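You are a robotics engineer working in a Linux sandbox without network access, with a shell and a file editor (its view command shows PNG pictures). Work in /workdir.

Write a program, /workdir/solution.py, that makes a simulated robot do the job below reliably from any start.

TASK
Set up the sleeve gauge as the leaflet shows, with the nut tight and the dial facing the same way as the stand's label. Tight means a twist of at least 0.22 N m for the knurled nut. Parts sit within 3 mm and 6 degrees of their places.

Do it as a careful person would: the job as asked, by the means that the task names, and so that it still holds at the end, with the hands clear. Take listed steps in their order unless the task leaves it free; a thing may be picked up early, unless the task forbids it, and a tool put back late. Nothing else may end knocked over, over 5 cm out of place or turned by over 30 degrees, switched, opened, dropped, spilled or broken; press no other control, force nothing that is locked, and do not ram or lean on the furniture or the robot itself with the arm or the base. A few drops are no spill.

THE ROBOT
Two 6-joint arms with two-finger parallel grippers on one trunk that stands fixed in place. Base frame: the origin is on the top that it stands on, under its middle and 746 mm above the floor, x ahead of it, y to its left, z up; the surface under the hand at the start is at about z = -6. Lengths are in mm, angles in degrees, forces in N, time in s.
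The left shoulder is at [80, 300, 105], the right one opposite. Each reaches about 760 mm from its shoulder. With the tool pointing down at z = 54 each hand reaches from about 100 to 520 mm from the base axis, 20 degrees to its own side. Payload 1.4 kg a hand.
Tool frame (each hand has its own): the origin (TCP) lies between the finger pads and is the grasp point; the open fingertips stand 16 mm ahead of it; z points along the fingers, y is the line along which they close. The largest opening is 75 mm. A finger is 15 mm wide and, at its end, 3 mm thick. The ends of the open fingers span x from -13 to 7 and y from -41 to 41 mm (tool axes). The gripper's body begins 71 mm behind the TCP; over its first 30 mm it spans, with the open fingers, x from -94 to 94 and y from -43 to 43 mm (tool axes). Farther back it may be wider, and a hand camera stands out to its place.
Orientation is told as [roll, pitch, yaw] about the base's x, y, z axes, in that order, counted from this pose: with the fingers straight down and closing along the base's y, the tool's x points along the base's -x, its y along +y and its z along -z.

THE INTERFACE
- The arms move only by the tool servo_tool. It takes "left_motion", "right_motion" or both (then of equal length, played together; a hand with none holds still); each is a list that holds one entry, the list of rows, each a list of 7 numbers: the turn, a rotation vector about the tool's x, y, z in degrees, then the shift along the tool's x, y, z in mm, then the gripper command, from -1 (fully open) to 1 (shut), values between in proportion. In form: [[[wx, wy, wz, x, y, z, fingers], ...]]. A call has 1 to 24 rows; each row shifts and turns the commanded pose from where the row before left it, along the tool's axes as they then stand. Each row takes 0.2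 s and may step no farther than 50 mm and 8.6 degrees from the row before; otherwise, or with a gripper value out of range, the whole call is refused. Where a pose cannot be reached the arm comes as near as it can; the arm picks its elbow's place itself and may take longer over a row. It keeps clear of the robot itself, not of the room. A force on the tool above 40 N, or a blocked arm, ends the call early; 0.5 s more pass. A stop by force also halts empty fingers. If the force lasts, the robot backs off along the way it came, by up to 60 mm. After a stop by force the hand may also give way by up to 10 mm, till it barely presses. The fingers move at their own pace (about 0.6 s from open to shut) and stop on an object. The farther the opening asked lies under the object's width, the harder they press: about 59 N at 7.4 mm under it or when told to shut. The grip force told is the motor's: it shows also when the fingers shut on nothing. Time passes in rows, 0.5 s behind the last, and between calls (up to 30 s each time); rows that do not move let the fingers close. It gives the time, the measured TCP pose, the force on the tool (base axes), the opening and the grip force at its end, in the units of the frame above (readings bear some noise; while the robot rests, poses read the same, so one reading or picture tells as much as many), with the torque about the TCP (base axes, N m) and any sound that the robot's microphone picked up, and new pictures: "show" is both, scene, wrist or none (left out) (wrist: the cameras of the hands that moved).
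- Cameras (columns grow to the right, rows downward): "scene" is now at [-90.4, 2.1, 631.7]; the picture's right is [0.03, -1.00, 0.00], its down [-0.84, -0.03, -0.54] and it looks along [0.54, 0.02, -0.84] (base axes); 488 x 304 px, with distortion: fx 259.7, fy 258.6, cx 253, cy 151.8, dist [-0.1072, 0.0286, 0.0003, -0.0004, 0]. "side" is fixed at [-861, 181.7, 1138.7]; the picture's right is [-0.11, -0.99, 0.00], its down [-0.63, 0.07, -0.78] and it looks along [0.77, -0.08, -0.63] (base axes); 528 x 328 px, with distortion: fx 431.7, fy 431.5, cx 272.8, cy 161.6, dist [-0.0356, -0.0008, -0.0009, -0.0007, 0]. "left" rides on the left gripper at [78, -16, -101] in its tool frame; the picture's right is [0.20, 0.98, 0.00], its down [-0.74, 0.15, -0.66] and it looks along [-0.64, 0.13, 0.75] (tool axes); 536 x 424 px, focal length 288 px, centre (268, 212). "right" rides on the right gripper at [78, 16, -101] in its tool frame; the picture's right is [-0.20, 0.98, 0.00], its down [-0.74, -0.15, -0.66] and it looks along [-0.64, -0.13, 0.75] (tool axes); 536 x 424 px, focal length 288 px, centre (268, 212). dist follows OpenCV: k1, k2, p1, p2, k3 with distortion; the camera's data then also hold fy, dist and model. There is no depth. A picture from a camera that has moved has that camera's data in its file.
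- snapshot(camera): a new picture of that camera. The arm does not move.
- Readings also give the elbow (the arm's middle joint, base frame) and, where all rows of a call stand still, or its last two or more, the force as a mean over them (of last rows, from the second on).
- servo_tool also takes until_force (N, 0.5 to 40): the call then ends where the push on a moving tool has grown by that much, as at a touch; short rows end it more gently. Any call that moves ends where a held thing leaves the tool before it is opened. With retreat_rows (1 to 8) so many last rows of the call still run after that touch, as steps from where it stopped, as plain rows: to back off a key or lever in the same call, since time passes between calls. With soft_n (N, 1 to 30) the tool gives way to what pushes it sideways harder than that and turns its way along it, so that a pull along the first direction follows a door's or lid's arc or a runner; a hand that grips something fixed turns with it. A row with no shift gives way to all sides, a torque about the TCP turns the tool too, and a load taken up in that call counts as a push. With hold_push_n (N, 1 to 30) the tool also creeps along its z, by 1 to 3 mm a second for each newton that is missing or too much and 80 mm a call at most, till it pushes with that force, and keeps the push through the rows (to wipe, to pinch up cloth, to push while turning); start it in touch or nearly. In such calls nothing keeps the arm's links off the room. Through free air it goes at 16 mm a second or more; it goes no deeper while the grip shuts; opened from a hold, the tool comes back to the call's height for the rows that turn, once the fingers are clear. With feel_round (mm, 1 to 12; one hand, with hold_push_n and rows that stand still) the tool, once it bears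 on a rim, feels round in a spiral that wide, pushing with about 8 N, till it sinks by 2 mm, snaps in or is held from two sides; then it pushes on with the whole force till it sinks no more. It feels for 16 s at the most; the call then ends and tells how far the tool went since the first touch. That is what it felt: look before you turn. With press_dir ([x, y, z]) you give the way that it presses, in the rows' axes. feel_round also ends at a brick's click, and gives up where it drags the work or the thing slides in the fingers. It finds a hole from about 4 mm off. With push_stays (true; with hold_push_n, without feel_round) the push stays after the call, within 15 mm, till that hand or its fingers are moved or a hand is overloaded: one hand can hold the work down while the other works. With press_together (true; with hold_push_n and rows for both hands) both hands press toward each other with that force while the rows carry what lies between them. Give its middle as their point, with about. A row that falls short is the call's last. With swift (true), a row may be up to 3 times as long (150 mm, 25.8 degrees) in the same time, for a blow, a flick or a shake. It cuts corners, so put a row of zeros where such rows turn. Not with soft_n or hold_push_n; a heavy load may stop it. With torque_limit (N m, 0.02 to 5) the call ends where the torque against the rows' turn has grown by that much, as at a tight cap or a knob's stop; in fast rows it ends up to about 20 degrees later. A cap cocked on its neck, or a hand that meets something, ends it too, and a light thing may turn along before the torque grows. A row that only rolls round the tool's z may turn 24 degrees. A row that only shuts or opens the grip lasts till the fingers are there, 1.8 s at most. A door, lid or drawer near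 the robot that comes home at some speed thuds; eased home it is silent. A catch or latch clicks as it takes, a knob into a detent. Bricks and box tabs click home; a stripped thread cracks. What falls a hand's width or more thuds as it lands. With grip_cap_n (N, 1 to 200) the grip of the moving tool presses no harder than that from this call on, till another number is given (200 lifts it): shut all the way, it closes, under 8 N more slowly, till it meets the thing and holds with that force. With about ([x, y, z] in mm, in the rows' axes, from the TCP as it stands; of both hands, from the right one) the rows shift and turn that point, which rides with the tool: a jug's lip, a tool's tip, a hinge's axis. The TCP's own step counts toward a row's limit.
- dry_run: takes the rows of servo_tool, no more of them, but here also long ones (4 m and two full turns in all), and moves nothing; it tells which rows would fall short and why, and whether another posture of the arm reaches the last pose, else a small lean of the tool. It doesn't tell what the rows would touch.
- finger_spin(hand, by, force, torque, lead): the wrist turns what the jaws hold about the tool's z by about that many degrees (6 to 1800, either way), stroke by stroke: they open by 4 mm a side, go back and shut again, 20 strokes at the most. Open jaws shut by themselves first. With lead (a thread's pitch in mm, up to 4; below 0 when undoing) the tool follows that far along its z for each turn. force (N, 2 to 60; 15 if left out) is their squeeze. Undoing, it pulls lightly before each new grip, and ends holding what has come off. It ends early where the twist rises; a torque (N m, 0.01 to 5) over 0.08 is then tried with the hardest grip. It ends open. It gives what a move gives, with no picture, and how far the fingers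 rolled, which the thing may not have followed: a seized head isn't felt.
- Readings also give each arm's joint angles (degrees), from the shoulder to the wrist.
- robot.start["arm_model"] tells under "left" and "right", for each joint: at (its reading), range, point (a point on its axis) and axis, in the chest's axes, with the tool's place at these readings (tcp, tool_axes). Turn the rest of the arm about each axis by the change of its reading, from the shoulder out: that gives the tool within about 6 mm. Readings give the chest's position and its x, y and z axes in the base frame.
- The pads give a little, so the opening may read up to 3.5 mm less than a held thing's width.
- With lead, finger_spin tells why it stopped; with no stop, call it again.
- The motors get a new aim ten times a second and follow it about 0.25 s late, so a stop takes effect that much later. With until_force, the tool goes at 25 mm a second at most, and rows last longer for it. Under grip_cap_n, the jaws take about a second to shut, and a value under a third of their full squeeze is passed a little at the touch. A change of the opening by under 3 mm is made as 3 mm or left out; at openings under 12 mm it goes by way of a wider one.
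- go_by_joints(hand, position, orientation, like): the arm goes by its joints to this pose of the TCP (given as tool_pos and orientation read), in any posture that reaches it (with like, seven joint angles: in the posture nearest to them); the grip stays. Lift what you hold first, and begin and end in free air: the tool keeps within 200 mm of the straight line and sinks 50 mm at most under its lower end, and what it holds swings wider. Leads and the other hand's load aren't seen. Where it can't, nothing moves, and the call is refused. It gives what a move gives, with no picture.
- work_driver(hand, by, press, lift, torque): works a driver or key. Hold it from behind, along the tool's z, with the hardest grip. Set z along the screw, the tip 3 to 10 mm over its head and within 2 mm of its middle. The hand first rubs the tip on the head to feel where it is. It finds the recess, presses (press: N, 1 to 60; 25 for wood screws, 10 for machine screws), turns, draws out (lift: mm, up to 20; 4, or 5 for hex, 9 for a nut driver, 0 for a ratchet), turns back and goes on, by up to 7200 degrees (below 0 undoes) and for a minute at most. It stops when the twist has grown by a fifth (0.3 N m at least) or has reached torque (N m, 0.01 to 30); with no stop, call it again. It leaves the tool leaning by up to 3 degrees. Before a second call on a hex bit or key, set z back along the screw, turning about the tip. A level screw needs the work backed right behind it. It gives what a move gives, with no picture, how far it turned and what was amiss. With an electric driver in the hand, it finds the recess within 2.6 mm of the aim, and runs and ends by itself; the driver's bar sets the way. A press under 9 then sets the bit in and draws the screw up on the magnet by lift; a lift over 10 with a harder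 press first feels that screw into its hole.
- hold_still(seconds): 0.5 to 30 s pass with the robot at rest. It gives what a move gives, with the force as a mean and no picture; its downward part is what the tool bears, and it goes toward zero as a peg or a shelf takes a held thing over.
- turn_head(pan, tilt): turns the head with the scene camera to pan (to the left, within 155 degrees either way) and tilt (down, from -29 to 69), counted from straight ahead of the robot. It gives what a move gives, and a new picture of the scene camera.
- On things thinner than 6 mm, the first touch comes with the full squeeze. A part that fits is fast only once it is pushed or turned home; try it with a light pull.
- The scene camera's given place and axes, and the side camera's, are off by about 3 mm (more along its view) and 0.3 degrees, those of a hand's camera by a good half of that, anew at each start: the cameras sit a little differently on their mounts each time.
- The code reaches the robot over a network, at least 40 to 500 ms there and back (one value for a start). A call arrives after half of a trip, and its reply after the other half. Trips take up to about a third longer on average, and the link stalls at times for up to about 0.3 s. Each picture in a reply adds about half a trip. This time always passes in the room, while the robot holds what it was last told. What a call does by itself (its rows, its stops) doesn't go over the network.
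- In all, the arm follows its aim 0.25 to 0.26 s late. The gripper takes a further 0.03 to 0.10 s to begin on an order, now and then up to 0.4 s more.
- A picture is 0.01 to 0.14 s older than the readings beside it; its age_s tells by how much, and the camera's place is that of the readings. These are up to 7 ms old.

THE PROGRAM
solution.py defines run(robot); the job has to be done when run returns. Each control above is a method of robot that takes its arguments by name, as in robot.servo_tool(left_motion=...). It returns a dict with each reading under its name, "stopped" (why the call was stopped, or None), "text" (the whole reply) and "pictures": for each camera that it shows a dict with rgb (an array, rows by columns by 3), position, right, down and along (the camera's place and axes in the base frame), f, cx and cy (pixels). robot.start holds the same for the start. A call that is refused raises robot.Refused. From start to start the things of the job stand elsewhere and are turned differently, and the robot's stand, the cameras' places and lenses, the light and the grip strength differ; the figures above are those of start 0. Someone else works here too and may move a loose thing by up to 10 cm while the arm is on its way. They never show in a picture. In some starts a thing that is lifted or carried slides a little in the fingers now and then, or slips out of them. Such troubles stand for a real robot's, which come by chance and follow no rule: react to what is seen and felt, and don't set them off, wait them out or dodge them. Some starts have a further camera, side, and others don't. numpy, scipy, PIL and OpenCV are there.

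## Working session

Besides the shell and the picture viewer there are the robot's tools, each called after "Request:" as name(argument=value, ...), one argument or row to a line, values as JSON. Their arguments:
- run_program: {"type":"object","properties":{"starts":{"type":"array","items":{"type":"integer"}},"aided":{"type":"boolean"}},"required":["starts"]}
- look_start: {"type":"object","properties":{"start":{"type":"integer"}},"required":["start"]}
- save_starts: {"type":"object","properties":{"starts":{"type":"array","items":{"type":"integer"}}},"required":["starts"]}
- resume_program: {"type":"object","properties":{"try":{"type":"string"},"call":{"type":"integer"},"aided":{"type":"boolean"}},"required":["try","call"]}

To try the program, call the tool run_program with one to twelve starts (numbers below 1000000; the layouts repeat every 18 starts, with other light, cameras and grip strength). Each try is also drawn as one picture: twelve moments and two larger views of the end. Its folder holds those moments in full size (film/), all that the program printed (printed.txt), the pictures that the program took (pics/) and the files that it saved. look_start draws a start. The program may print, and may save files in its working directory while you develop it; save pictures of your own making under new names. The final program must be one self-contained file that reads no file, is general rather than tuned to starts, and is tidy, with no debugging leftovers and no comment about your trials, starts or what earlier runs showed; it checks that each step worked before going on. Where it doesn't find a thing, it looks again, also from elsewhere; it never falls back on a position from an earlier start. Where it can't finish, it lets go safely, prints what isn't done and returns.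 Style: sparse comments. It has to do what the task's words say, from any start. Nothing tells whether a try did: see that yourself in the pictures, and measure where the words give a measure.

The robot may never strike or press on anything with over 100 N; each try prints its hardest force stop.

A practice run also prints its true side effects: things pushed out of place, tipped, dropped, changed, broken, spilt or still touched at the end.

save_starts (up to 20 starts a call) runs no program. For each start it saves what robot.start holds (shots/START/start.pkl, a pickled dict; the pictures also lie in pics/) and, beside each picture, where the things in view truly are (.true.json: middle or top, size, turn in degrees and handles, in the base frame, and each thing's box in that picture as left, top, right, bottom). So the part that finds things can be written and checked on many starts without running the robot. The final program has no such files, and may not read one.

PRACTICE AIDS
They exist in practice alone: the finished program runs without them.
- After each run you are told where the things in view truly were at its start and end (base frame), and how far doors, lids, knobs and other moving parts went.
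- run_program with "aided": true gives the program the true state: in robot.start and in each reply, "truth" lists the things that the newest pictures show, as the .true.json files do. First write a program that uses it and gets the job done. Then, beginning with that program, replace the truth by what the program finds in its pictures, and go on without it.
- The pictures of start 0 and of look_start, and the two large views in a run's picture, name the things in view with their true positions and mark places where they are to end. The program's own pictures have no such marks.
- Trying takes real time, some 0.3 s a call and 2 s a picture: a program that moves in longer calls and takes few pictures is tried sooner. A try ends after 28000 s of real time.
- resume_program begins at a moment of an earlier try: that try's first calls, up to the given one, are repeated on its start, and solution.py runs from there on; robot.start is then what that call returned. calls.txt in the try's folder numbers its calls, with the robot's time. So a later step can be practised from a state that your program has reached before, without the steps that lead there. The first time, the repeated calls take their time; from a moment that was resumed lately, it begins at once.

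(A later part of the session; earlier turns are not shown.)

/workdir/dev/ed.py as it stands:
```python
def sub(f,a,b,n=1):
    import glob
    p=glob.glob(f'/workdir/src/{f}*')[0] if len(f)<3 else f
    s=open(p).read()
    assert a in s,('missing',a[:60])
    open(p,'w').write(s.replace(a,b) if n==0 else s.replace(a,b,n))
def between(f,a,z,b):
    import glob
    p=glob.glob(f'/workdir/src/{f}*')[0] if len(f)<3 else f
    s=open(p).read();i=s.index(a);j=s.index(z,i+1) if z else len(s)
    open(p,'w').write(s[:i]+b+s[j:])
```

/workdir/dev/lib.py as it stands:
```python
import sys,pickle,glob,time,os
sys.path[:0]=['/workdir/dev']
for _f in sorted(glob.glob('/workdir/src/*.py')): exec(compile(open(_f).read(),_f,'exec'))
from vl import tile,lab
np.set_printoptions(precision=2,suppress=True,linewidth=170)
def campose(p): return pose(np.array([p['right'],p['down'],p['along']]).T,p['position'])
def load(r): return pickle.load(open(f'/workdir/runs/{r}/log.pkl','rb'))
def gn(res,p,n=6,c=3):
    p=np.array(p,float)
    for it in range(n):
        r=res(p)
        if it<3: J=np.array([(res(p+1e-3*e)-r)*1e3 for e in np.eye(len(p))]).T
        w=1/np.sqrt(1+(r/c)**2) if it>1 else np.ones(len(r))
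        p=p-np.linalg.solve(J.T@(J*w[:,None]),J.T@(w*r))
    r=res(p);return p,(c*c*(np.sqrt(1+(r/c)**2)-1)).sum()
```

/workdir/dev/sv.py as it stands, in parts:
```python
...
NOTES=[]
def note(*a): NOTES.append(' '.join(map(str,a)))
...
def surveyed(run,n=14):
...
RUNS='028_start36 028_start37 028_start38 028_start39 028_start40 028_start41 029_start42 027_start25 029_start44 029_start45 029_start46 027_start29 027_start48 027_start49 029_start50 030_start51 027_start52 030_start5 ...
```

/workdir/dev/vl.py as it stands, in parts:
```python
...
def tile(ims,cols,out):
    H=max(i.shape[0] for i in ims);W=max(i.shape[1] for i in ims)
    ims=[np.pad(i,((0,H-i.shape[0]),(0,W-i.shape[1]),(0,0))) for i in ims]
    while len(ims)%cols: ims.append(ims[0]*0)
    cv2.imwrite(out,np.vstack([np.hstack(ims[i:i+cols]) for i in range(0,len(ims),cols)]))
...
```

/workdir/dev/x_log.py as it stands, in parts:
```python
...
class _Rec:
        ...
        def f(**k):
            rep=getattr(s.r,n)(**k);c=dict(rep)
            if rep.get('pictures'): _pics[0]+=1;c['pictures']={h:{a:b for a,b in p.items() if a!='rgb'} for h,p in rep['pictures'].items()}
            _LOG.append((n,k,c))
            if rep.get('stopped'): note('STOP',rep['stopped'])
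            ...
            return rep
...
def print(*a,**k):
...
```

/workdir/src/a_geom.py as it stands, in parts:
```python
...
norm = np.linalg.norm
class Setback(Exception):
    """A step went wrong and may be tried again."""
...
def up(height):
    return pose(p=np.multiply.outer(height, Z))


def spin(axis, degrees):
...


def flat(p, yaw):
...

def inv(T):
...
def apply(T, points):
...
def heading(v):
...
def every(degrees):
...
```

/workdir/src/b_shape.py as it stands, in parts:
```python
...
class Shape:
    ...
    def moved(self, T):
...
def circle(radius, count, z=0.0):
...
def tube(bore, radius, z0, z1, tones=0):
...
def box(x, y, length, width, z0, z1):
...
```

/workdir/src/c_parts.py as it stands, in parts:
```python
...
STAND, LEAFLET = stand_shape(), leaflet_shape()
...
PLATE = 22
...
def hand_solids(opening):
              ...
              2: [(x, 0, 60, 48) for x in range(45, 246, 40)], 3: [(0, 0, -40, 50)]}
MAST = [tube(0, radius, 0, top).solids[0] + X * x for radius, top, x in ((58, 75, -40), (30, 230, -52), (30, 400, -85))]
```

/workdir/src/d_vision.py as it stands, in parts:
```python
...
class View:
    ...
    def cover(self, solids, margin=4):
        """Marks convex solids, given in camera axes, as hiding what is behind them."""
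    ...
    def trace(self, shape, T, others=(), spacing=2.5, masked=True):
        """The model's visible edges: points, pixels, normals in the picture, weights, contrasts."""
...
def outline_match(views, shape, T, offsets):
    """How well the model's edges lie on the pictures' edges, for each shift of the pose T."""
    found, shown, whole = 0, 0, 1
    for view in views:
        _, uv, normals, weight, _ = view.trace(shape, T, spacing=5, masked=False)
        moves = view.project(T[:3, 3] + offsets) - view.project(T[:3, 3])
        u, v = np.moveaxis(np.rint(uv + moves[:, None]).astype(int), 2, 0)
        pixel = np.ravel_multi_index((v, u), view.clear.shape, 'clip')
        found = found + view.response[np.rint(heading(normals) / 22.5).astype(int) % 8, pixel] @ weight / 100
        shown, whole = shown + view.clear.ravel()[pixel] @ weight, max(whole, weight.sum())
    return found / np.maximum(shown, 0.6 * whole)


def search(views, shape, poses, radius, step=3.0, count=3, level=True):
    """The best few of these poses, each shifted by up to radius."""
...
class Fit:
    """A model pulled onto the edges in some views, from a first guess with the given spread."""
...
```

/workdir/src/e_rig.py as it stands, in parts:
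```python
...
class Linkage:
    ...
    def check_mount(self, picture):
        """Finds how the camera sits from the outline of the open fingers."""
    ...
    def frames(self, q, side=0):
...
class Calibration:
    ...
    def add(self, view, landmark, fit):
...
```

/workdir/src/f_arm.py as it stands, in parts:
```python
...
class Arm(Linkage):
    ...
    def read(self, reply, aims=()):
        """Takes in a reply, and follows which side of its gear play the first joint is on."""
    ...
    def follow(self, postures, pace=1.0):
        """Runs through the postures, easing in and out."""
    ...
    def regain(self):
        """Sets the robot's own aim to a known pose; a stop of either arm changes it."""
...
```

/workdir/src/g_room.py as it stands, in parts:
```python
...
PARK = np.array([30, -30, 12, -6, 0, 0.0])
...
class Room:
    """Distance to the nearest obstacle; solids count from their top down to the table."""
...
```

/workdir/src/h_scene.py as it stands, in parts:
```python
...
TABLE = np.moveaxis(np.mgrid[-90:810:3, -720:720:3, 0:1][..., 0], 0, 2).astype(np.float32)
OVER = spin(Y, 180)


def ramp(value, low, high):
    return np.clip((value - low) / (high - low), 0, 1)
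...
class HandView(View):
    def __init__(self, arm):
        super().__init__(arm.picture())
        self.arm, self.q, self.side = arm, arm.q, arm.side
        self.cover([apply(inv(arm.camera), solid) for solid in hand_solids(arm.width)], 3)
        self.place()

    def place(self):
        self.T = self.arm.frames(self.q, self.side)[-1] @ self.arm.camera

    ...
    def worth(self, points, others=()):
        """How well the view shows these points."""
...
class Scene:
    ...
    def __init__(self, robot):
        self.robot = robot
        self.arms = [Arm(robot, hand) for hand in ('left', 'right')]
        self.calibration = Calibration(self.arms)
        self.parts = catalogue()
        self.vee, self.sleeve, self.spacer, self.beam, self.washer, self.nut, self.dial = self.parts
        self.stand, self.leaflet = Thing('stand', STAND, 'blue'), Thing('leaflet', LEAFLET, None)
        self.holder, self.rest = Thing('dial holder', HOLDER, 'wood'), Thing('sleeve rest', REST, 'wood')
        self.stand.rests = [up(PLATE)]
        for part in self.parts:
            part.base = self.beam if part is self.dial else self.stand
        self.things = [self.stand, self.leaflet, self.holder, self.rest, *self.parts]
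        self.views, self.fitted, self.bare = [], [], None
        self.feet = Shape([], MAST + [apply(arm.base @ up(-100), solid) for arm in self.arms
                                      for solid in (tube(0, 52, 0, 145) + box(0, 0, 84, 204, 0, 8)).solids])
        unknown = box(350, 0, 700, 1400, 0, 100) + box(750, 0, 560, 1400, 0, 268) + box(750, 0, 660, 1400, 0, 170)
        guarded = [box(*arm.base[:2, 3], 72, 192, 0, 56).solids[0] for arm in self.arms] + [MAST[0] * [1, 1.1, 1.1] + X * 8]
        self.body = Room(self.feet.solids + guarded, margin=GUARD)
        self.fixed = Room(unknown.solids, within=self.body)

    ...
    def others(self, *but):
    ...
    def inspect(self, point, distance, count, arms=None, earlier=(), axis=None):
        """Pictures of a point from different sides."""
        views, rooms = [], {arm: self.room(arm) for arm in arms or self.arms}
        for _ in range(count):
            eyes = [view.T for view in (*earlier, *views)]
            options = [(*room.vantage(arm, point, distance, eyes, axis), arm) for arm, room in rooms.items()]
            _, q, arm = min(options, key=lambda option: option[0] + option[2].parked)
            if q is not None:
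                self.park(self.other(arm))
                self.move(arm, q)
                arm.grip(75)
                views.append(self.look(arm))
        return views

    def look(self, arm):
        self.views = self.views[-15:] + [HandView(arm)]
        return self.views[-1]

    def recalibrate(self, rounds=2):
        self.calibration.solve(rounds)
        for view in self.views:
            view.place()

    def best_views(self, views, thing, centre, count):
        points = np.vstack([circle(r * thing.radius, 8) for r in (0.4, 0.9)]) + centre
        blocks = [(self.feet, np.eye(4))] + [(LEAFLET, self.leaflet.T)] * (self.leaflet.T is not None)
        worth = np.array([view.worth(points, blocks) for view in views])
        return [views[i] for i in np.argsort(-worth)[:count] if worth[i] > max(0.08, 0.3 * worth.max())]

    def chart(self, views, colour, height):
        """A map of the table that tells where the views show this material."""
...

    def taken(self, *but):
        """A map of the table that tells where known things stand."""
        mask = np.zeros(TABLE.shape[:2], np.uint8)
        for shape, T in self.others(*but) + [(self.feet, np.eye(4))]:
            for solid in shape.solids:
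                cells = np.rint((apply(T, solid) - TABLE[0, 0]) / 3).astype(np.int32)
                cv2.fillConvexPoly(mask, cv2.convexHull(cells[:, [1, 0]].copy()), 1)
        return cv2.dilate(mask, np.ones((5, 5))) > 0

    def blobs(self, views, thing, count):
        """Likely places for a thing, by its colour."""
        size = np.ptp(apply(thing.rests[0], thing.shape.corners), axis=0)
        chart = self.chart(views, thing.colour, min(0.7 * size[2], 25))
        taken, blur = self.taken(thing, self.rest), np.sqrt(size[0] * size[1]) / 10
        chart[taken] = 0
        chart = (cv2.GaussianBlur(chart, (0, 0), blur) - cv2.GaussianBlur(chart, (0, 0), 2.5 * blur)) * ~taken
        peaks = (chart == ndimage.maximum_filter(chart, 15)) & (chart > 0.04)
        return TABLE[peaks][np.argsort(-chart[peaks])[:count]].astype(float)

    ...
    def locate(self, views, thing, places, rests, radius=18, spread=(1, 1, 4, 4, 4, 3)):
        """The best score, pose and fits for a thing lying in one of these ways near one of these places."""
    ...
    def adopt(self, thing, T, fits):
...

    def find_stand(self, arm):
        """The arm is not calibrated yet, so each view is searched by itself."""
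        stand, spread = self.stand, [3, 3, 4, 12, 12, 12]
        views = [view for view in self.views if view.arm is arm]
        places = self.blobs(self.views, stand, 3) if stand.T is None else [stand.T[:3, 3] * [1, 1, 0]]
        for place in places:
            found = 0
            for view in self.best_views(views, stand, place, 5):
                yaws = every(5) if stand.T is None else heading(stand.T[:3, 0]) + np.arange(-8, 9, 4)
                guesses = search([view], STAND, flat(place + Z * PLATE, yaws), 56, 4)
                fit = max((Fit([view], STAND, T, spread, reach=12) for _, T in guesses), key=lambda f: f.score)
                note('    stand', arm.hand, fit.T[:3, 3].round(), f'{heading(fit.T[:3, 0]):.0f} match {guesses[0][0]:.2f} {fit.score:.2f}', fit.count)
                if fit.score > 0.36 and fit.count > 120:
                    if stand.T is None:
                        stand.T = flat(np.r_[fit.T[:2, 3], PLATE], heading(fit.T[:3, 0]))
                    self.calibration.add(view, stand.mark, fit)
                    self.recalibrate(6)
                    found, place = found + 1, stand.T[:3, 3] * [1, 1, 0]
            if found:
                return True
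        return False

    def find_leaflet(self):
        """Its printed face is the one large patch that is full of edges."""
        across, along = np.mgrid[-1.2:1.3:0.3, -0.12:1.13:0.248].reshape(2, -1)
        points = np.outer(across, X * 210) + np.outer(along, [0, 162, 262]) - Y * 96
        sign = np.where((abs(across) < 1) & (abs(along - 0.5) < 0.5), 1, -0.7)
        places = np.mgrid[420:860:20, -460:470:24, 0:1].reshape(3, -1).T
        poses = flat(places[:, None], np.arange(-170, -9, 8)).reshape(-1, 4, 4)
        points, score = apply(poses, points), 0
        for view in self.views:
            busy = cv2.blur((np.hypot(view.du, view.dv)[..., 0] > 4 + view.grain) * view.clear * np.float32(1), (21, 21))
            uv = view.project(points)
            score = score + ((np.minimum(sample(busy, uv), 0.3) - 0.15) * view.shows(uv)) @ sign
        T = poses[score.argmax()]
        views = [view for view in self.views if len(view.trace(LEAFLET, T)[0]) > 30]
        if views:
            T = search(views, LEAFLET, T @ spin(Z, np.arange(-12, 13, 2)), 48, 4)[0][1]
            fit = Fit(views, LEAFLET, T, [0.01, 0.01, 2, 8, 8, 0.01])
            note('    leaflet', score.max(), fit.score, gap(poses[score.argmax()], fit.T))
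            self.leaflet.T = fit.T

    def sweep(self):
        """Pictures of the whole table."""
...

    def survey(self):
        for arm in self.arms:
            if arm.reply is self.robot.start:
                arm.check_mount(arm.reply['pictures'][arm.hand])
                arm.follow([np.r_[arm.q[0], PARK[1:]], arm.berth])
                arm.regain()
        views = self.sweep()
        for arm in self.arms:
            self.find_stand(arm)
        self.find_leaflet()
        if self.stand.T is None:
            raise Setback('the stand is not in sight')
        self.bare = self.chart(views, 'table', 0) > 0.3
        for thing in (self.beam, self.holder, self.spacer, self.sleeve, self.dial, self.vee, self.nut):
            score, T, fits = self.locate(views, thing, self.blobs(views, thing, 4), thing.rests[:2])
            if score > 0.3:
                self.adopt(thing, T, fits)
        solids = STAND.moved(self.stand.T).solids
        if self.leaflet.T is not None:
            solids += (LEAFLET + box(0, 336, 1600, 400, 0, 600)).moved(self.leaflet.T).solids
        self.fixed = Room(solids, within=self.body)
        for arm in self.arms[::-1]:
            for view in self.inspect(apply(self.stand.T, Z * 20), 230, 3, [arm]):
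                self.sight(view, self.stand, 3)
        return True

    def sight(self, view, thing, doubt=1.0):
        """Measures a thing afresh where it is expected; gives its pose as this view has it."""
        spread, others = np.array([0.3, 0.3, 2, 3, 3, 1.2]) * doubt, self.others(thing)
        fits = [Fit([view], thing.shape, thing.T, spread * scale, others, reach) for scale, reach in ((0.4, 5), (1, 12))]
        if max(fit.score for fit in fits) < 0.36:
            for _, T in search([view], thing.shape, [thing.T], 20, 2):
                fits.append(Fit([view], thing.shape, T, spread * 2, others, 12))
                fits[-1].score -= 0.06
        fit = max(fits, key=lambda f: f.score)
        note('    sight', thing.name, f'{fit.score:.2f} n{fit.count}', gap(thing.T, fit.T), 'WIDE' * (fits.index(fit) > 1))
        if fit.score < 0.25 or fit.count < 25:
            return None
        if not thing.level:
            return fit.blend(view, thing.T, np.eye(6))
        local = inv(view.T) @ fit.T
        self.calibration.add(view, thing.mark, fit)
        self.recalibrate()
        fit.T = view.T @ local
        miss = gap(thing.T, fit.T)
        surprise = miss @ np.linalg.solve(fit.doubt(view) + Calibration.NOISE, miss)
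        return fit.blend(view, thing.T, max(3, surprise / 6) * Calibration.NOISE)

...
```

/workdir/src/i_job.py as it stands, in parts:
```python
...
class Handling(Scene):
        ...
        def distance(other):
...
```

```bash
cd /workdir && cp -r src /tmp/src_036 && cat dev/ed.py && grep -n "def circle" -A6 src/*.py && cat > /tmp/e.py <<'E'
import sys;sys.path.insert(0,'dev')
from ed import *
sub('h','''        self.cover([apply(inv(arm.camera), solid) for solid in hand_solids(arm.width)], 3)
        self.place()
''','''        self.place()
        self.cover([apply(inv(arm.camera), solid) for solid in hand_solids(arm.width)], 3)
        self.cover([apply(inv(self.T) @ arm.frames(arm.q)[1], solid) for solid in UPPER_ARM])
''')
sub('c','''MAST = [''','''UPPER_ARM = [tube(0, 38, z, z + 38).solids[0] for z in range(-38, 260, 38)]
MAST = [''')
sub('h','self.views, self.fitted, self.bare = [], [], None','self.views, self.fitted, self.bare, self.top = [], [], None, None')
sub('h','''    def taken(self, *but):''','''    def map_table(self, views):
        """Notes where the table is bare, and how far its top reaches."""
        self.bare = self.chart(views, 'table', 0) > 0.3
        patches = ndimage.label(ndimage.binary_erosion(self.bare, iterations=4))[0]
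        largest = patches == 1 + np.bincount(patches.ravel())[1:].argmax()
        outline = cv2.convexHull(cv2.findNonZero(largest.astype(np.uint8)))
        self.top = cv2.fillConvexPoly(np.zeros(largest.shape, np.uint8), outline, 1) > 0

    def taken(self, *but):''')
sub('h','taken, blur = self.taken(thing, self.rest), np','taken, blur = self.taken(thing, self.rest) | ~self.top, np')
between('h','    def find_stand(','    def find_leaflet(','''    def spot_stand(self, view, place, yaws):
        """Searches one view widely, since its arm may not be calibrated yet."""
        guesses = search([view], STAND, flat(np.r_[place[:2], PLATE], yaws), 56, 4)
        fits = [Fit([view], STAND, T, [3, 3, 4, 12, 12, 12], self.others(self.stand), 12) for _, T in guesses]
        fit = max(fits, key=lambda f: f.score)
        fit.score *= min(1, fit.count / 250)
        note('    stand', view.arm.hand, fit.T[:3, 3].round(), f'{heading(fit.T[:3, 0]):.0f} match {guesses[0][0]:.2f} {fit.score:.2f}', fit.count)
        return fit

    def find_stand(self, views):
        fit = max((self.spot_stand(view, place, every(5)) for place in self.blobs(views, self.stand, 3)
                   for view in self.best_views(views, self.stand, place, 3)), key=lambda f: f.score, default=None)
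        if fit is None or fit.score < 0.4:
            raise Setback('the stand is not in sight')
        self.stand.T = flat(np.r_[fit.T[:2, 3], PLATE], heading(fit.T[:3, 0]))

    def calibrate(self, views):
        """Learns the arms' errors from how the stand shows in these views."""
        stand = self.stand
        for view in self.best_views(views, stand, stand.T[:3, 3], 5):
            fit = self.spot_stand(view, stand.T[:3, 3], heading(stand.T[:3, 0]) + np.arange(-8, 9, 4))
            if fit.score > 0.36:
                self.calibration.add(view, stand.mark, fit)
                self.recalibrate(6)

''')
between('h','    def survey(','    def sight(','''    def look_round(self, views):
        """Adds pictures of the places round the stand that these views show poorly."""
        for point in apply(self.stand.T, circle(1, 10) * [330, 220, 0]):
            if max(view.worth(circle(50, 8) + point) for view in views) < 0.6 and self.body.distance(point) > 10:
                views += self.inspect(point, 330, 1)
        self.map_table(views)

    def take_stock(self, views):
        """Looks for the things that are not known yet; tells whether all are known then."""
        things = self.beam, self.holder, self.spacer, self.sleeve, self.dial, self.vee, self.nut
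        for thing in things:
            if thing.T is None:
                score, T, fits = self.locate(views, thing, self.blobs(views, thing, 4), thing.rests[:2])
                if score > (0.3 if len(fits) > 1 else 0.45):
                    self.adopt(thing, T, fits)
        return all(thing.T is not None for thing in things)

    def survey(self):
        for arm in self.arms:
            if arm.reply is self.robot.start:
                arm.check_mount(arm.reply['pictures'][arm.hand])
                arm.follow([np.r_[arm.q[0], PARK[1:]], arm.berth])
                arm.regain()
        views = self.sweep()
        self.find_stand(views)
        for arm in self.arms:
            self.calibrate([view for view in views if view.arm is arm])
        self.find_leaflet(views)
        solids = STAND.moved(self.stand.T).solids
        if self.leaflet.T is not None:
            solids += (LEAFLET + WALL).moved(self.leaflet.T).solids
        if not self.take_stock(views):
            self.fixed = Room(solids + CLUTTER.solids, within=self.body)
            self.look_round(views)
            self.take_stock(views)
        self.fixed = Room(solids, within=self.body)
        for arm in self.arms[::-1]:
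            self.calibrate(self.inspect(apply(self.stand.T, Z * 20), 230, 3, [arm]))
        return True

''')
sub('h','''        return views

    def look_round''','''        self.map_table(views)
        return views

    def look_round''')
sub('h','def find_leaflet(self):','def find_leaflet(self, views):')
sub('h','''        for view in self.views:
            busy''','''        for view in views:
            busy''')
sub('h','views = [view for view in self.views if len(view.trace','views = [view for view in views if len(view.trace')
sub('h','''        views = self.sweep()
        places =''','''        views = self.sweep()
        self.look_round(views)
        places =''')
sub('h','self.views[-15:]','self.views[-23:]')
sub('h','unknown = box(350, 0, 700, 1400, 0, 100) + box(750','unknown = CLUTTER + box(750')
sub('h','OVER = spin(Y, 180)\n','OVER = spin(Y, 180)\nCLUTTER = box(350, 0, 700, 1400, 0, 100)\nWALL = box(0, 336, 1600, 400, 0, 600)  # behind the leaflet\n')
sub('h','0.3 * worth.max())]','0.3 * worth.max())]')
E
python /tmp/e.py && cat > dev/sv1.py <<'E'
"survey stage offline: found vs truth"
exec(open('dev/sv.py').read())
NM={'gauge arm':'gauge arm','dial holder':'dial holder','spacer':'brass spacer','sleeve':'test sleeve','dial':'dial gauge','vee block':'vee block','nut':'knurled nut','leaflet':'leaflet'}
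for r in sys.argv[1:] or RUNS:
    t0=time.time();NOTES.clear();job,V,tr=surveyed(r)
    job.map_table(V);job.find_stand(V);n=len(NOTES)
    for a in job.arms: job.calibrate([v for v in V if v.arm is a])
    S=[x.split()[1][0]+x.split()[-2][1:] for x in NOTES];job.find_leaflet(V);job.take_stock(V);out=[]
    for t in job.things:
        if t.name in NM:
            p=np.array(tr[NM[t.name]]['centre']);c=((p-TABLE[0,0])/3).astype(int)
            L=[(float(x.split()[-1]),norm(np.array(x.split('[')[1].split(']')[0].split(),float)[:2]-p[:2])<25) for x in NOTES if x.startswith('    '+t.name+' [')]
            d=np.inf if t.T is None else norm(t.T[:2,3]-p[:2])
            out.append(f"{t.name.split()[-1][:3]} {d:.0f}"+(f"({max([s for s,k in L if k],default=0)*100:.0f}/{max([s for s,k in L if not k],default=0)*100:.0f})" if L else '')+' OFF'*int(not job.top[c[0],c[1]] and t.name!='leaflet'))
    print(r[9:],*S[:n],'|',*S[n:],'|',*out,f'{time.time()-t0:.0f}s',flush=True)
E
OMP_NUM_THREADS=1 timeout 540 python dev/sv1.py
```

```text
def sub(f,a,b,n=1):
    import glob
    p=glob.glob(f'/workdir/src/{f}*')[0] if len(f)<3 else f
    s=open(p).read()
    assert a in s,('missing',a[:60])
    open(p,'w').write(s.replace(a,b) if n==0 else s.replace(a,b,n))
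def between(f,a,z,b):
    import glob
    p=glob.glob(f'/workdir/src/{f}*')[0] if len(f)<3 else f
    s=open(p).read();i=s.index(a);j=s.index(z,i+1) if z else len(s)
    open(p,'w').write(s[:i]+b+s[j:])
src/b_shape.py:64:def circle(radius, count, z=0.0):
src/b_shape.py-65-    a = np.arange(count) * 2 * np.pi / count
src/b_shape.py-66-    return np.c_[radius * np.cos(a), radius * np.sin(a), np.full(count, z)]
src/b_shape.py-67-
src/b_shape.py-68-
src/b_shape.py-69-def lathe(*profile, tones=0):
src/b_shape.py-70-    """A turned part from its (radius, height) profile: up the outside, then down the bore."""
36 l.56 l.60 r.60 r.27 r.26 l.09 r.04 r.27 r.02 | l.56 l.60 r.60 r.65 | lea 6 hol 1(56/8) blo 1(63/9) sle 1(71/0) spa 0(74/0) arm 12(71/0) nut 0(66/26) dia 8(62/6) 21s
37 l.58 l.53 r.56 l.17 l.41 r.20 r.18 l.23 r.17 | l.58 l.53 l.65 r.56 r.57 | lea 3 hol 0(40/3) blo 1(60/29) sle 2(74/27) spa 2(73/0) arm 12(75/0) nut 1(67/26) dia 8(49/6) 21s
38 l.60 l.58 r.59 r.20 r.26 l.09 l.13 | l.60 l.58 r.59 r.63 | lea 7 hol 2(64/5) blo 2(65/10) sle 2(76/44) spa 2(76/0) arm 14(74/0) nut 2(72/30) dia 9(71/15) 20s
39 l.54 r.56 r.59 | l.54 l.63 r.56 r.59 | lea 5 hol 2(59/6) blo 2(69/19) sle 1(75/36) spa 3(76/7) arm 13(71/27) nut 1(65/19) dia 11(62/10) 17s
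40 r.63 r.59 l.57 r.22 r.21 r.10 | l.57 l.59 r.63 r.59 | lea 3 hol 2(49/3) blo 1(62/12) sle 1(71/16) spa 1(77/10) arm 13(75/30) nut 3(68/17) dia 9(66/14) 19s
41 l.55 r.60 l.59 | l.55 l.59 l.67 r.60 r.67 | lea 8 hol 2(65/8) blo 1(62/15) sle 1(80/0) spa 1(81/0) arm 14(81/0) nut 1(68/23) dia 9(67/13) 17s
42 l.59 l.56 r.71 r.27 l.09 l.14 r.32 r.29 r.20 | l.59 l.56 r.63 r.71 | lea 8 hol 2(62/6) blo 2(61/6) sle 2(81/0) spa 2(74/8) arm 14(62/19) nut 0(61/9) dia 11(73/15) 22s
25 r.59 r.67 l.55 l.23 l.18 l.23 l.18 | l.55 l.63 r.60 r.67 r.60 | lea 10 hol 2(64/9) blo 1(61/26) sle 2(70/38) spa 3(78/6) arm 11(77/0) nut 2(71/17) dia 9(62/15) 19s
44 l.54 l.55 r.54 r.21 r.22 l.15 l.31 | l.54 l.54 l.65 r.54 r.60 | lea 7 hol 2(60/8) blo 1(59/23) sle 1(68/11) spa 1(67/18) arm 13(75/0) nut 1(55/22) dia 9(57/12) 20s
45 r.60 l.66 r.60 r.24 | l.66 l.61 l.66 r.59 r.61 | lea 7 hol inf(16/6) blo 1(73/11) sle 0(80/0) spa 0(75/0) arm 14(71/0) nut 1(73/39) dia 9(71/7) 18s
46 l.54 r.57 l.59 r.30 l.10 l.13 | l.54 l.59 r.57 r.61 | lea 7 hol 2(59/4) blo 1(59/14) sle 1(68/15) spa 2(76/0) arm 13(74/0) nut 1(67/20) dia 12(54/0) 20s
29 l.62 r.61 r.65 | l.62 l.65 l.60 l.62 r.66 r.61 | lea 20 hol 1(66/10) blo 4(60/22) sle 5(70/0) spa 5(81/0) arm 11(82/0) nut 4(72/10) dia 11(68/9) 17s
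48 l.60 l.64 r.64 | l.60 l.64 l.68 r.64 | lea 8 hol 2(65/5) blo 3(67/11) sle 1(78/21) spa 2(81/9) arm 13(72/21) nut 1(75/48) dia 12(60/9) 17s
49 r.60 l.59 r.63 | l.59 l.59 r.60 r.63 | lea 5 hol 1(63/6) blo 2(58/20) sle inf(0/29) spa 1(78/15) arm 12(60/0) nut 2(64/10) dia inf(15/7) 16s
50 r.62 r.61 r.58 l.35 l.35 l.37 r.33 l.29 r.24 | l.64 l.65 l.68 r.62 r.58 r.61 r.52 r.63 | lea 4 hol 2(57/6) blo 1(61/22) sle 1(74/15) spa 1(77/9) arm 14(73/0) nut 1(60/6) dia 10(62/14) 23s
51 l.66 l.59 l.68 | l.66 l.59 l.68 l.65 r.64 r.57 r.66 | lea 3 hol 1(67/6) blo 1(66/20) sle 1(80/48) spa 2(82/0) arm 12(75/24) nut 1(72/12) dia 10(66/14) 17s
52 l.56 r.65 l.58 r.19 l.30 r.27 | l.56 l.59 r.65 r.66 | lea 5 hol 3(61/4) blo 1(62/7) sle 3(72/42) spa 1(79/0) arm 13(71/27) nut 1(62/17) dia 11(67/13) 21s
53 r.61 l.59 l.65 r.10 l.28 r.31 r.33 | l.59 l.65 r.61 r.66 | lea 8 hol 2(60/10) blo 1(71/17) sle 2(81/0) spa 1(78/11) arm 13(68/0) nut 2(70/6) dia 12(57/26) 20s
43 l.49 l.50 r.47 r.34 r.37 l.31 l.20 l.17 r.16 | l.48 l.50 l.54 l.58 r.46 r.53 | lea 8 hol 3(55/7) blo 3(57/16) sle 3(66/23) spa 5(70/5) arm 12(63/0) nut 3(51/17) dia inf(42/8) 22s
50013 l.61 l.60 r.64 r.23 l.18 r.29 l.26 r.21 | l.60 l.61 r.64 r.69 | lea 3 hol 1(34/6) blo 1(62/33) sle 1(76/0) spa 1(78/0) arm 13(74/27) nut 1(73/21) dia 10(70/16) 21s
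101 r.61 r.53 r.56 l.21 l.31 r.27 r.25 r.11 | l.13 r.61 r.56 r.53 r.55 | lea 5 hol 6(38/12) blo inf(29/26) sle 406(0/35) spa 1(45/11) arm 12(59/0) nut 1(63/7) dia 9(57/0) 21s
119 r.66 r.55 r.59 l.20 l.30 r.33 | l.12 r.66 r.58 r.55 r.60 | lea 44 hol 6(40/11) blo 0(34/26) sle 417(0/40) spa 1(46/8) arm 13(64/0) nut 1(66/7) dia inf(0/11) 19s
```

```bash
cd /workdir && grep -E "holder" runs/029_start45/notes.txt | head -7; grep -E "sleeve|dial \[" runs/027_start49/notes.txt | head -11; cat > /tmp/m.py <<'E'
exec(open('dev/sv.py').read())
ims=[]
for r,names in (('027_start49',('sleeve','dial')),('036_start119',('sleeve','dial')),('029_start45',('holder','vee'))):
    NOTES.clear();job,V,tr=surveyed(r)
    job.map_table(V);job.find_stand(V)
    for a in job.arms: job.calibrate([v for v in V if v.arm is a])
    job.find_leaflet(V)
    for n in names:
        t=getattr(job,n);c=job.chart(V,t.colour,15)
        im=np.dstack([c*255,c*255,c*195+job.top*60]).astype(np.uint8)
        for k,p in enumerate(job.blobs(V,t,8)):
            u=((p-TABLE[0,0])/3).astype(int);cv2.circle(im,(int(u[1]),int(u[0])),12,(0,255,0) if k<4 else (255,0,0),1)
        ims.append(lab(np.ascontiguousarray(im[::-1,::-1]),r[9:]+n))
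    v=V[2];ims.append(cv2.resize((v.rgb[:,:,::-1]*(.4+.6*v.clear[...,None])).astype(np.uint8),(480,300)))
tile(ims,3,'v/a.png')
E
OMP_NUM_THREADS=1 timeout 540 python /tmp/m.py
```

```text
[52/14]     dial holder [ 401. -293.    0.] -88 match 0.18 joint 0.31 edges 0.52 colour 0.18 n 4 = 0.24
[52/14]     dial holder [ 402. -289.    0.] 88 match 0.15 joint 0.13 edges 0.27 colour 0.37 n 4 = 0.15
[52/14]     dial holder [218.  72.  -0.] -78 match 0.08 joint 0.07 edges 0.09 colour 0.09 n 3 = 0.02
[52/14]     dial holder [227.  70.  -0.] 85 match 0.08 joint 0.08 edges 0.10 colour 0.45 n 3 = 0.06
[52/14]     sleeve [298. 176.  29.] 18 match 0.27 joint 0.15 edges 0.35 colour 0.69 n 4 = 0.22
[52/14]     sleeve [288. 168.  12.] 31 match 0.24 joint 0.13 edges 0.34 colour 0.71 n 4 = 0.18
[52/14]     sleeve [ 152. -342.   29.] 31 match 0.22 joint 0.16 edges 0.16 colour 0.79 n 1 = 0.11
[52/14]     sleeve [190. -45.  29.] 168 match 0.21 joint 0.16 edges 0.23 colour 0.77 n 3 = 0.15
[52/14]     sleeve [201. -44.  29.] 8 match 0.20 joint 0.17 edges 0.24 colour 0.65 n 3 = 0.16
[52/14]     dial [132. 709.   9.] 56 match 0.26 joint 0.15 edges 0.19 colour 0.98 n 1 = 0.13
[52/14]     dial [169. 715.   9.] 133 match 0.25 joint 0.12 edges 0.13 colour 0.98 n 1 = 0.08
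[52/14]     dial [193. -65.   9.] 177 match 0.24 joint 0.15 edges 0.18 colour 0.71 n 3 = 0.12
[52/14]     dial [137. 709.   9.] -123 match 0.22 joint 0.15 edges 0.14 colour 0.98 n 1 = 0.08
[52/14]     dial [155. 713.   9.] 62 match 0.21 joint 0.09 edges 0.10 colour 0.98 n 1 = 0.05
[125/28] == sleeve
```

View /workdir/v/a.png

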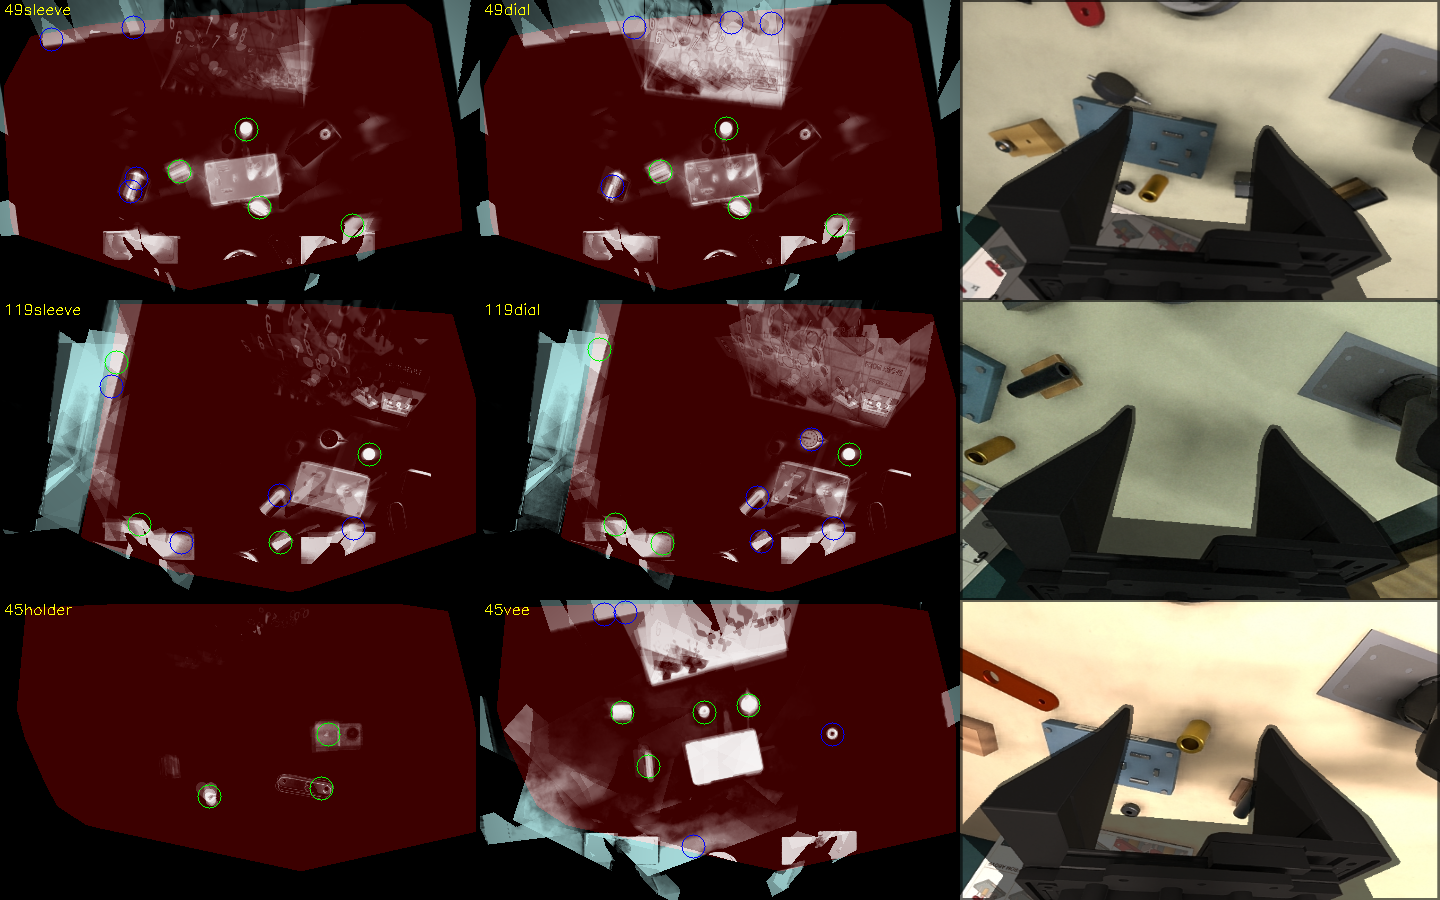

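```bash
cd /workdir && cat > /tmp/e.py <<'E'
import sys;sys.path.insert(0,'dev')
from ed import *
sub('h','''        self.cover([apply(inv(self.T) @ arm.frames(arm.q)[1], solid) for solid in UPPER_ARM])
''','''        for frame, solids in ((arm.base @ up(-100), SHOULDER.solids), (arm.frames(arm.q)[1], UPPER_ARM)):
            self.cover([apply(inv(self.T) @ frame, solid) for solid in solids], 8)
''')
sub('c','UPPER_ARM = [tube(0, 38, z, z + 38).solids[0] for z in range(-38, 260, 38)]','SHOULDER = tube(0, 52, 0, 145)\nUPPER_ARM = [tube(0, 46, z, z + 38).solids[0] for z in range(-38, 260, 38)]')
sub('h','(tube(0, 52, 0, 145) + box','(SHOULDER + box')
sub('h','''                score, T, fits = self.locate(views, thing, self.blobs(views, thing, 4), thing.rests[:2])
                if score > (0.3 if len(fits) > 1 else 0.45):''','''                places = self.blobs(views, thing, 6)
                score, T, fits = self.locate(views, thing, places, thing.rests[:2], max(18, thing.radius / 2))
                if score > (0.3 if len(fits) > 1 else 0.4):''')
E
python /tmp/e.py; OMP_NUM_THREADS=1 timeout 560 python dev/sv1.py 036_start101 036_start119 027_start49 029_start45 030_start43 029_start50 028_start37 036_start50013 027_start29 030_start51 027_start48 & OMP_NUM_THREADS=1 timeout 560 python dev/sv1.py 024_start12 024_start16 024_start17 024_start5 024_start8 024_start9 025_start18 025_start19 025_start20 025_start21 025_start22 026_start31 026_start32 026_start33; wait
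```

```text
12 l.58 l.62 r.59 | l.58 l.62 r.59 | lea 7 hol 2(62/30) blo 2(66/20) sle 1(78/0) spa 2(68/0) arm 13(71/0) nut 2(75/11) dia 11(64/9) 20s
101 r.61 r.53 r.56 l.21 l.31 r.27 r.25 r.11 | l.13 r.61 r.56 r.53 r.55 | lea 5 hol 1(64/20) blo 1(63/31) sle 1(48/48) spa 2(45/13) arm 13(78/0) nut 1(63/34) dia 9(58/17) 24s
16 r.64 l.57 r.65 r.16 r.07 | l.57 l.61 r.64 r.65 | lea 8 hol 2(63/7) blo 1(61/16) sle 2(73/42) spa 1(81/14) arm 13(74/0) nut 1(63/7) dia 11(64/19) 21s
119 r.66 r.55 r.59 l.20 l.30 r.33 | l.12 r.66 r.58 r.55 r.60 | lea 44 hol 1(64/20) blo 1(68/30) sle inf(0/31) spa 2(48/8) arm 13(81/0) nut 1(66/8) dia 9(57/18) 23s
17 r.57 l.57 r.63 l.27 r.39 r.29 | l.57 l.58 r.57 r.62 | lea 7 hol 2(50/23) blo 0(63/37) sle 2(75/43) spa 2(76/0) arm 12(58/0) nut 2(63/4) dia 12(54/15) 22s
49 r.60 l.59 r.63 | l.59 l.59 r.60 r.63 | lea 5 hol 1(63/9) blo 2(61/18) sle 2(78/0) spa 1(78/15) arm 13(83/0) nut 2(64/7) dia inf(16/13) 18s
5 l.57 r.52 l.61 | l.57 l.60 r.52 | lea 5 hol 3(59/6) blo 2(63/12) sle 1(79/0) spa 2(71/18) arm 14(77/0) nut 2(54/29) dia 8(64/15) 20s
45 r.60 l.66 r.60 r.24 | l.66 l.61 l.66 r.59 r.61 | lea 7 hol inf(30/16) blo 1(73/11) sle 0(80/11) spa 0(75/0) arm 14(71/0) nut 1(73/39) dia 9(71/6) 21s
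8 l.58 l.55 r.60 r.20 l.24 | l.55 l.58 r.60 r.67 | lea 6 hol 1(61/26) blo 1(67/27) sle 1(73/33) spa 1(73/12) arm 13(77/0) nut 1(61/21) dia 10(65/15) 21s
43 l.49 l.50 r.47 r.34 r.37 l.31 l.20 l.17 r.16 | l.48 l.50 l.54 l.58 r.46 r.53 | lea 8 hol 3(55/7) blo 3(57/39) sle 3(66/29) spa 5(69/5) arm 12(63/0) nut 3(51/19) dia 11(45/0) 25s
9 r.63 l.62 r.61 | l.62 l.61 l.59 r.63 r.60 r.58 | lea 12 hol 1(49/23) blo 1(69/14) sle 0(78/11) spa 1(75/0) arm 14(76/0) nut 0(66/17) dia 10(61/18) 20s
50 r.62 r.61 r.58 l.35 l.35 l.37 r.33 l.29 r.24 | l.64 l.65 l.68 r.62 r.58 r.61 r.52 r.63 | lea 4 hol 2(57/26) blo 1(61/23) sle 1(74/7) spa 1(77/9) arm 14(75/0) nut 1(59/6) dia 10(62/15) 26s
18 l.57 l.57 r.60 r.18 l.15 r.24 r.23 r.01 | l.57 l.57 r.60 r.62 | lea 7 hol 2(55/20) blo 1(65/30) sle 1(72/0) spa 1(68/0) arm 12(70/0) nut 0(63/27) dia 7(57/12) 23s
37 l.58 l.53 r.56 l.17 l.41 r.20 r.18 l.23 r.17 | l.58 l.53 l.65 r.56 r.57 | lea 3 hol 0(41/8) blo 1(60/30) sle 2(75/0) spa 2(75/0) arm 12(77/0) nut 1(67/27) dia 8(50/10) 26s
19 l.55 l.50 r.63 l.10 l.26 r.23 l.22 r.13 | l.55 l.50 r.63 r.65 | lea 6 hol 1(59/9) blo 0(61/32) sle 2(74/0) spa 1(70/12) arm 12(75/0) nut 1(58/12) dia 8(52/11) 25s
50013 l.61 l.60 r.64 r.23 l.18 r.29 l.26 r.21 | l.60 l.61 r.64 r.69 | lea 3 hol 1(36/7) blo 1(62/21) sle 1(76/0) spa 1(79/0) arm 12(76/0) nut 1(73/22) dia 9(69/17) 23s
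20 l.43 l.47 r.66 r.22 r.24 l.12 l.15 | l.47 l.42 r.62 r.66 | lea 7 hol 2(63/32) blo 3(55/30) sle 3(62/62) spa 2(72/0) arm 13(77/0) nut 3(61/15) dia 9(61/0) 22s
29 l.62 r.61 r.65 | l.62 l.65 l.60 l.62 r.66 r.61 | lea 20 hol 1(66/10) blo 4(60/28) sle 5(70/0) spa 5(81/0) arm 11(82/0) nut 4(72/31) dia 11(66/9) 20s
21 l.58 l.53 r.56 r.23 | l.53 l.57 r.55 r.58 | lea 9 hol 2(59/4) blo 3(66/20) sle 2(75/39) spa 2(79/5) arm 13(73/0) nut 1(66/5) dia 11(52/20) 20s
51 l.66 l.59 l.68 | l.66 l.59 l.68 l.65 r.64 r.57 r.66 | lea 3 hol 1(67/19) blo 1(66/16) sle 1(79/60) spa 2(82/0) arm 12(75/0) nut 1(72/6) dia 10(66/18) 20s
22 r.59 l.50 r.59 r.18 r.20 l.15 | l.50 l.54 r.59 r.59 | lea 8 hol 3(52/21) blo 1(58/14) sle 1(66/0) spa 1(70/0) arm 14(69/0) nut 3(67/19) dia 7(62/10) 21s
48 l.60 l.64 r.64 | l.60 l.64 l.68 r.64 | lea 8 hol 2(65/30) blo 2(66/12) sle 2(79/0) spa 2(81/8) arm 13(73/0) nut 1(75/40) dia 12(60/9) 21s
31 r.57 r.59 l.60 l.23 r.23 r.33 l.12 l.17 | l.59 l.60 r.57 r.59 | lea 4 hol 1(55/9) blo 2(59/15) sle 2(78/32) spa 2(77/16) arm 13(84/0) nut 3(69/8) dia inf(0/21) 22s
32 r.60 r.56 r.61 l.31 l.34 l.07 | l.67 l.66 r.60 r.56 r.61 r.60 | lea 4 hol 2(57/26) blo 3(63/28) sle 10(49/35) spa 3(80/0) arm 14(75/0) nut 1(61/12) dia 12(60/14) 21s
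33 l.61 l.54 l.57 r.34 l.28 l.34 | l.61 l.53 l.57 l.62 r.58 r.50 r.60 | lea 3 hol 1(60/18) blo 2(56/14) sle 2(72/59) spa 3(75/0) arm 12(70/0) nut 1(63/7) dia 11(52/8) 21s
```

```bash
cd /workdir && cat > /tmp/m.py <<'E'
exec(open('dev/sv.py').read())
ims=[]
for r in ('036_start119','036_start101','027_start29','025_start20'):
    NOTES.clear();job,V,tr=surveyed(r)
    job.map_table(V);job.find_stand(V)
    for a in job.arms: job.calibrate([v for v in V if v.arm is a])
    job.find_leaflet(V);job.take_stock(V);print(r,tr['leaflet'],tr['test sleeve']['centre'],apply(inv(job.leaflet.T),np.array(tr['leaflet']['centre'],float)),heading(job.leaflet.T[:3,0]))
    print(*[x for x in NOTES if 'sleeve' in x or 'leaflet' in x],sep='\n')
    if r[-3:] in('119','t29'):
      for v in sorted(V,key=lambda v:-len(v.trace(LEAFLET,job.leaflet.T)[0]))[:3]:
        im=np.ascontiguousarray(v.rgb[:,:,::-1]).astype(np.uint8)
        for u in v.trace(LEAFLET,job.leaflet.T)[1]: cv2.circle(im,tuple(map(int,u)),1,(0,255,0),-1)
        ims.append(im)
tile(ims,3,'v/a.png')
E
OMP_NUM_THREADS=1 timeout 540 python /tmp/m.py
```

```text
036_start119 {'name': 'leaflet', 'centre': [568.0, -318.0, 131.0], 'size': [420.0, 193.0, 265.0], 'yaw': -104.0, 'tilt': 0, 'foot_top_z': [-1.0, 264.0]} [198.0, -96.0, 28.0] [-44.11  -3.18 131.  ] -104.21108809365904
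    leaflet 11.245390086621047 0.42904033899982424 [  0.     0.     1.79 -19.75 -21.54   0.  ]
    sleeve [ 93. 172.  29.] 0 match joint 0.36 n 1 = 0.31
    sleeve [ 122. -344.   12.] 4 match joint 0.18 n 3 = 0.14
    sleeve [ 106. -367.   29.] 7 match joint 0.23 n 3 = 0.31
    sleeve [  88. -132.   29.] 38 match joint 0.32 n 1 = 0.24
    sleeve [ 98. 176.  12.] 0 match joint 0.38 n 1 = 0.30
036_start101 {'name': 'leaflet', 'centre': [568.0, -318.0, 131.0], 'size': [420.0, 193.0, 265.0], 'yaw': -104.0, 'tilt': 0, 'foot_top_z': [-2.0, 264.0]} [198.0, -96.0, 27.0] [ -3.79  -3.05 131.  ] -104.41680763112373
    leaflet 11.195260810852051 0.4333739911923996 [  0.     0.     1.58 -30.   -30.43   0.  ]
    sleeve [ 109. -366.   29.] 0 match joint 0.43 n 3 = 0.46
    sleeve [  88. -132.   29.] 38 match joint 0.31 n 1 = 0.23
    sleeve [ 109. -366.   29.] -180 match joint 0.44 n 3 = 0.48
    sleeve [199. -95.  29.] 46 match joint 0.46 n 4 = 0.48
    sleeve [ 92. 172.  29.] 0 match joint 0.36 n 1 = 0.32
027_start29 {'name': 'leaflet', 'centre': [669.0, -91.0, 125.0], 'size': [420.0, 193.0, 265.0], 'yaw': -149.0, 'tilt': 0, 'foot_top_z': [-8.0, 258.0]} [565.0, 328.0, 21.0] [ 18.55  -7.88 125.  ] -149.99831725384354
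    leaflet 10.851842389255761 0.430816014561026 [ 0.    0.   -4.   29.   11.46  0.  ]
    sleeve [571. 326.  29.] 1 match joint 0.61 n 4 = 0.68
    sleeve [571. 325.  29.] 1 match joint 0.59 n 4 = 0.65
    sleeve [571. 325.  29.] -179 match joint 0.60 n 4 = 0.65
    sleeve [571. 325.  29.] -179 match joint 0.63 n 4 = 0.70
    sleeve [581. 323.  12.] 1 match joint 0.37 n 4 = 0.44
025_start20 {'name': 'leaflet', 'centre': [642.0, 121.0, 123.0], 'size': [420.0, 193.0, 265.0], 'yaw': -73.0, 'tilt': 0, 'foot_top_z': [-10.0, 256.0]} [373.0, 306.0, 19.0] [ -2.02  -6.66 123.  ] -72.9646321847725
    leaflet 18.109874728322026 0.5233995289019938 [  0.     0.     1.04 -11.04   5.03   0.  ]
    sleeve [374. 309.  29.] 67 match joint 0.46 n 4 = 0.62
    sleeve [678. 525.  29.] 12 match joint 0.38 n 2 = 0.55
    sleeve [698. 531.  12.] 13 match joint 0.43 n 2 = 0.50
    sleeve [694. 546.  12.] 13 match joint 0.39 n 2 = 0.43
    sleeve [705. 426.  29.] 13 match joint 0.64 n 1 = 0.62
```

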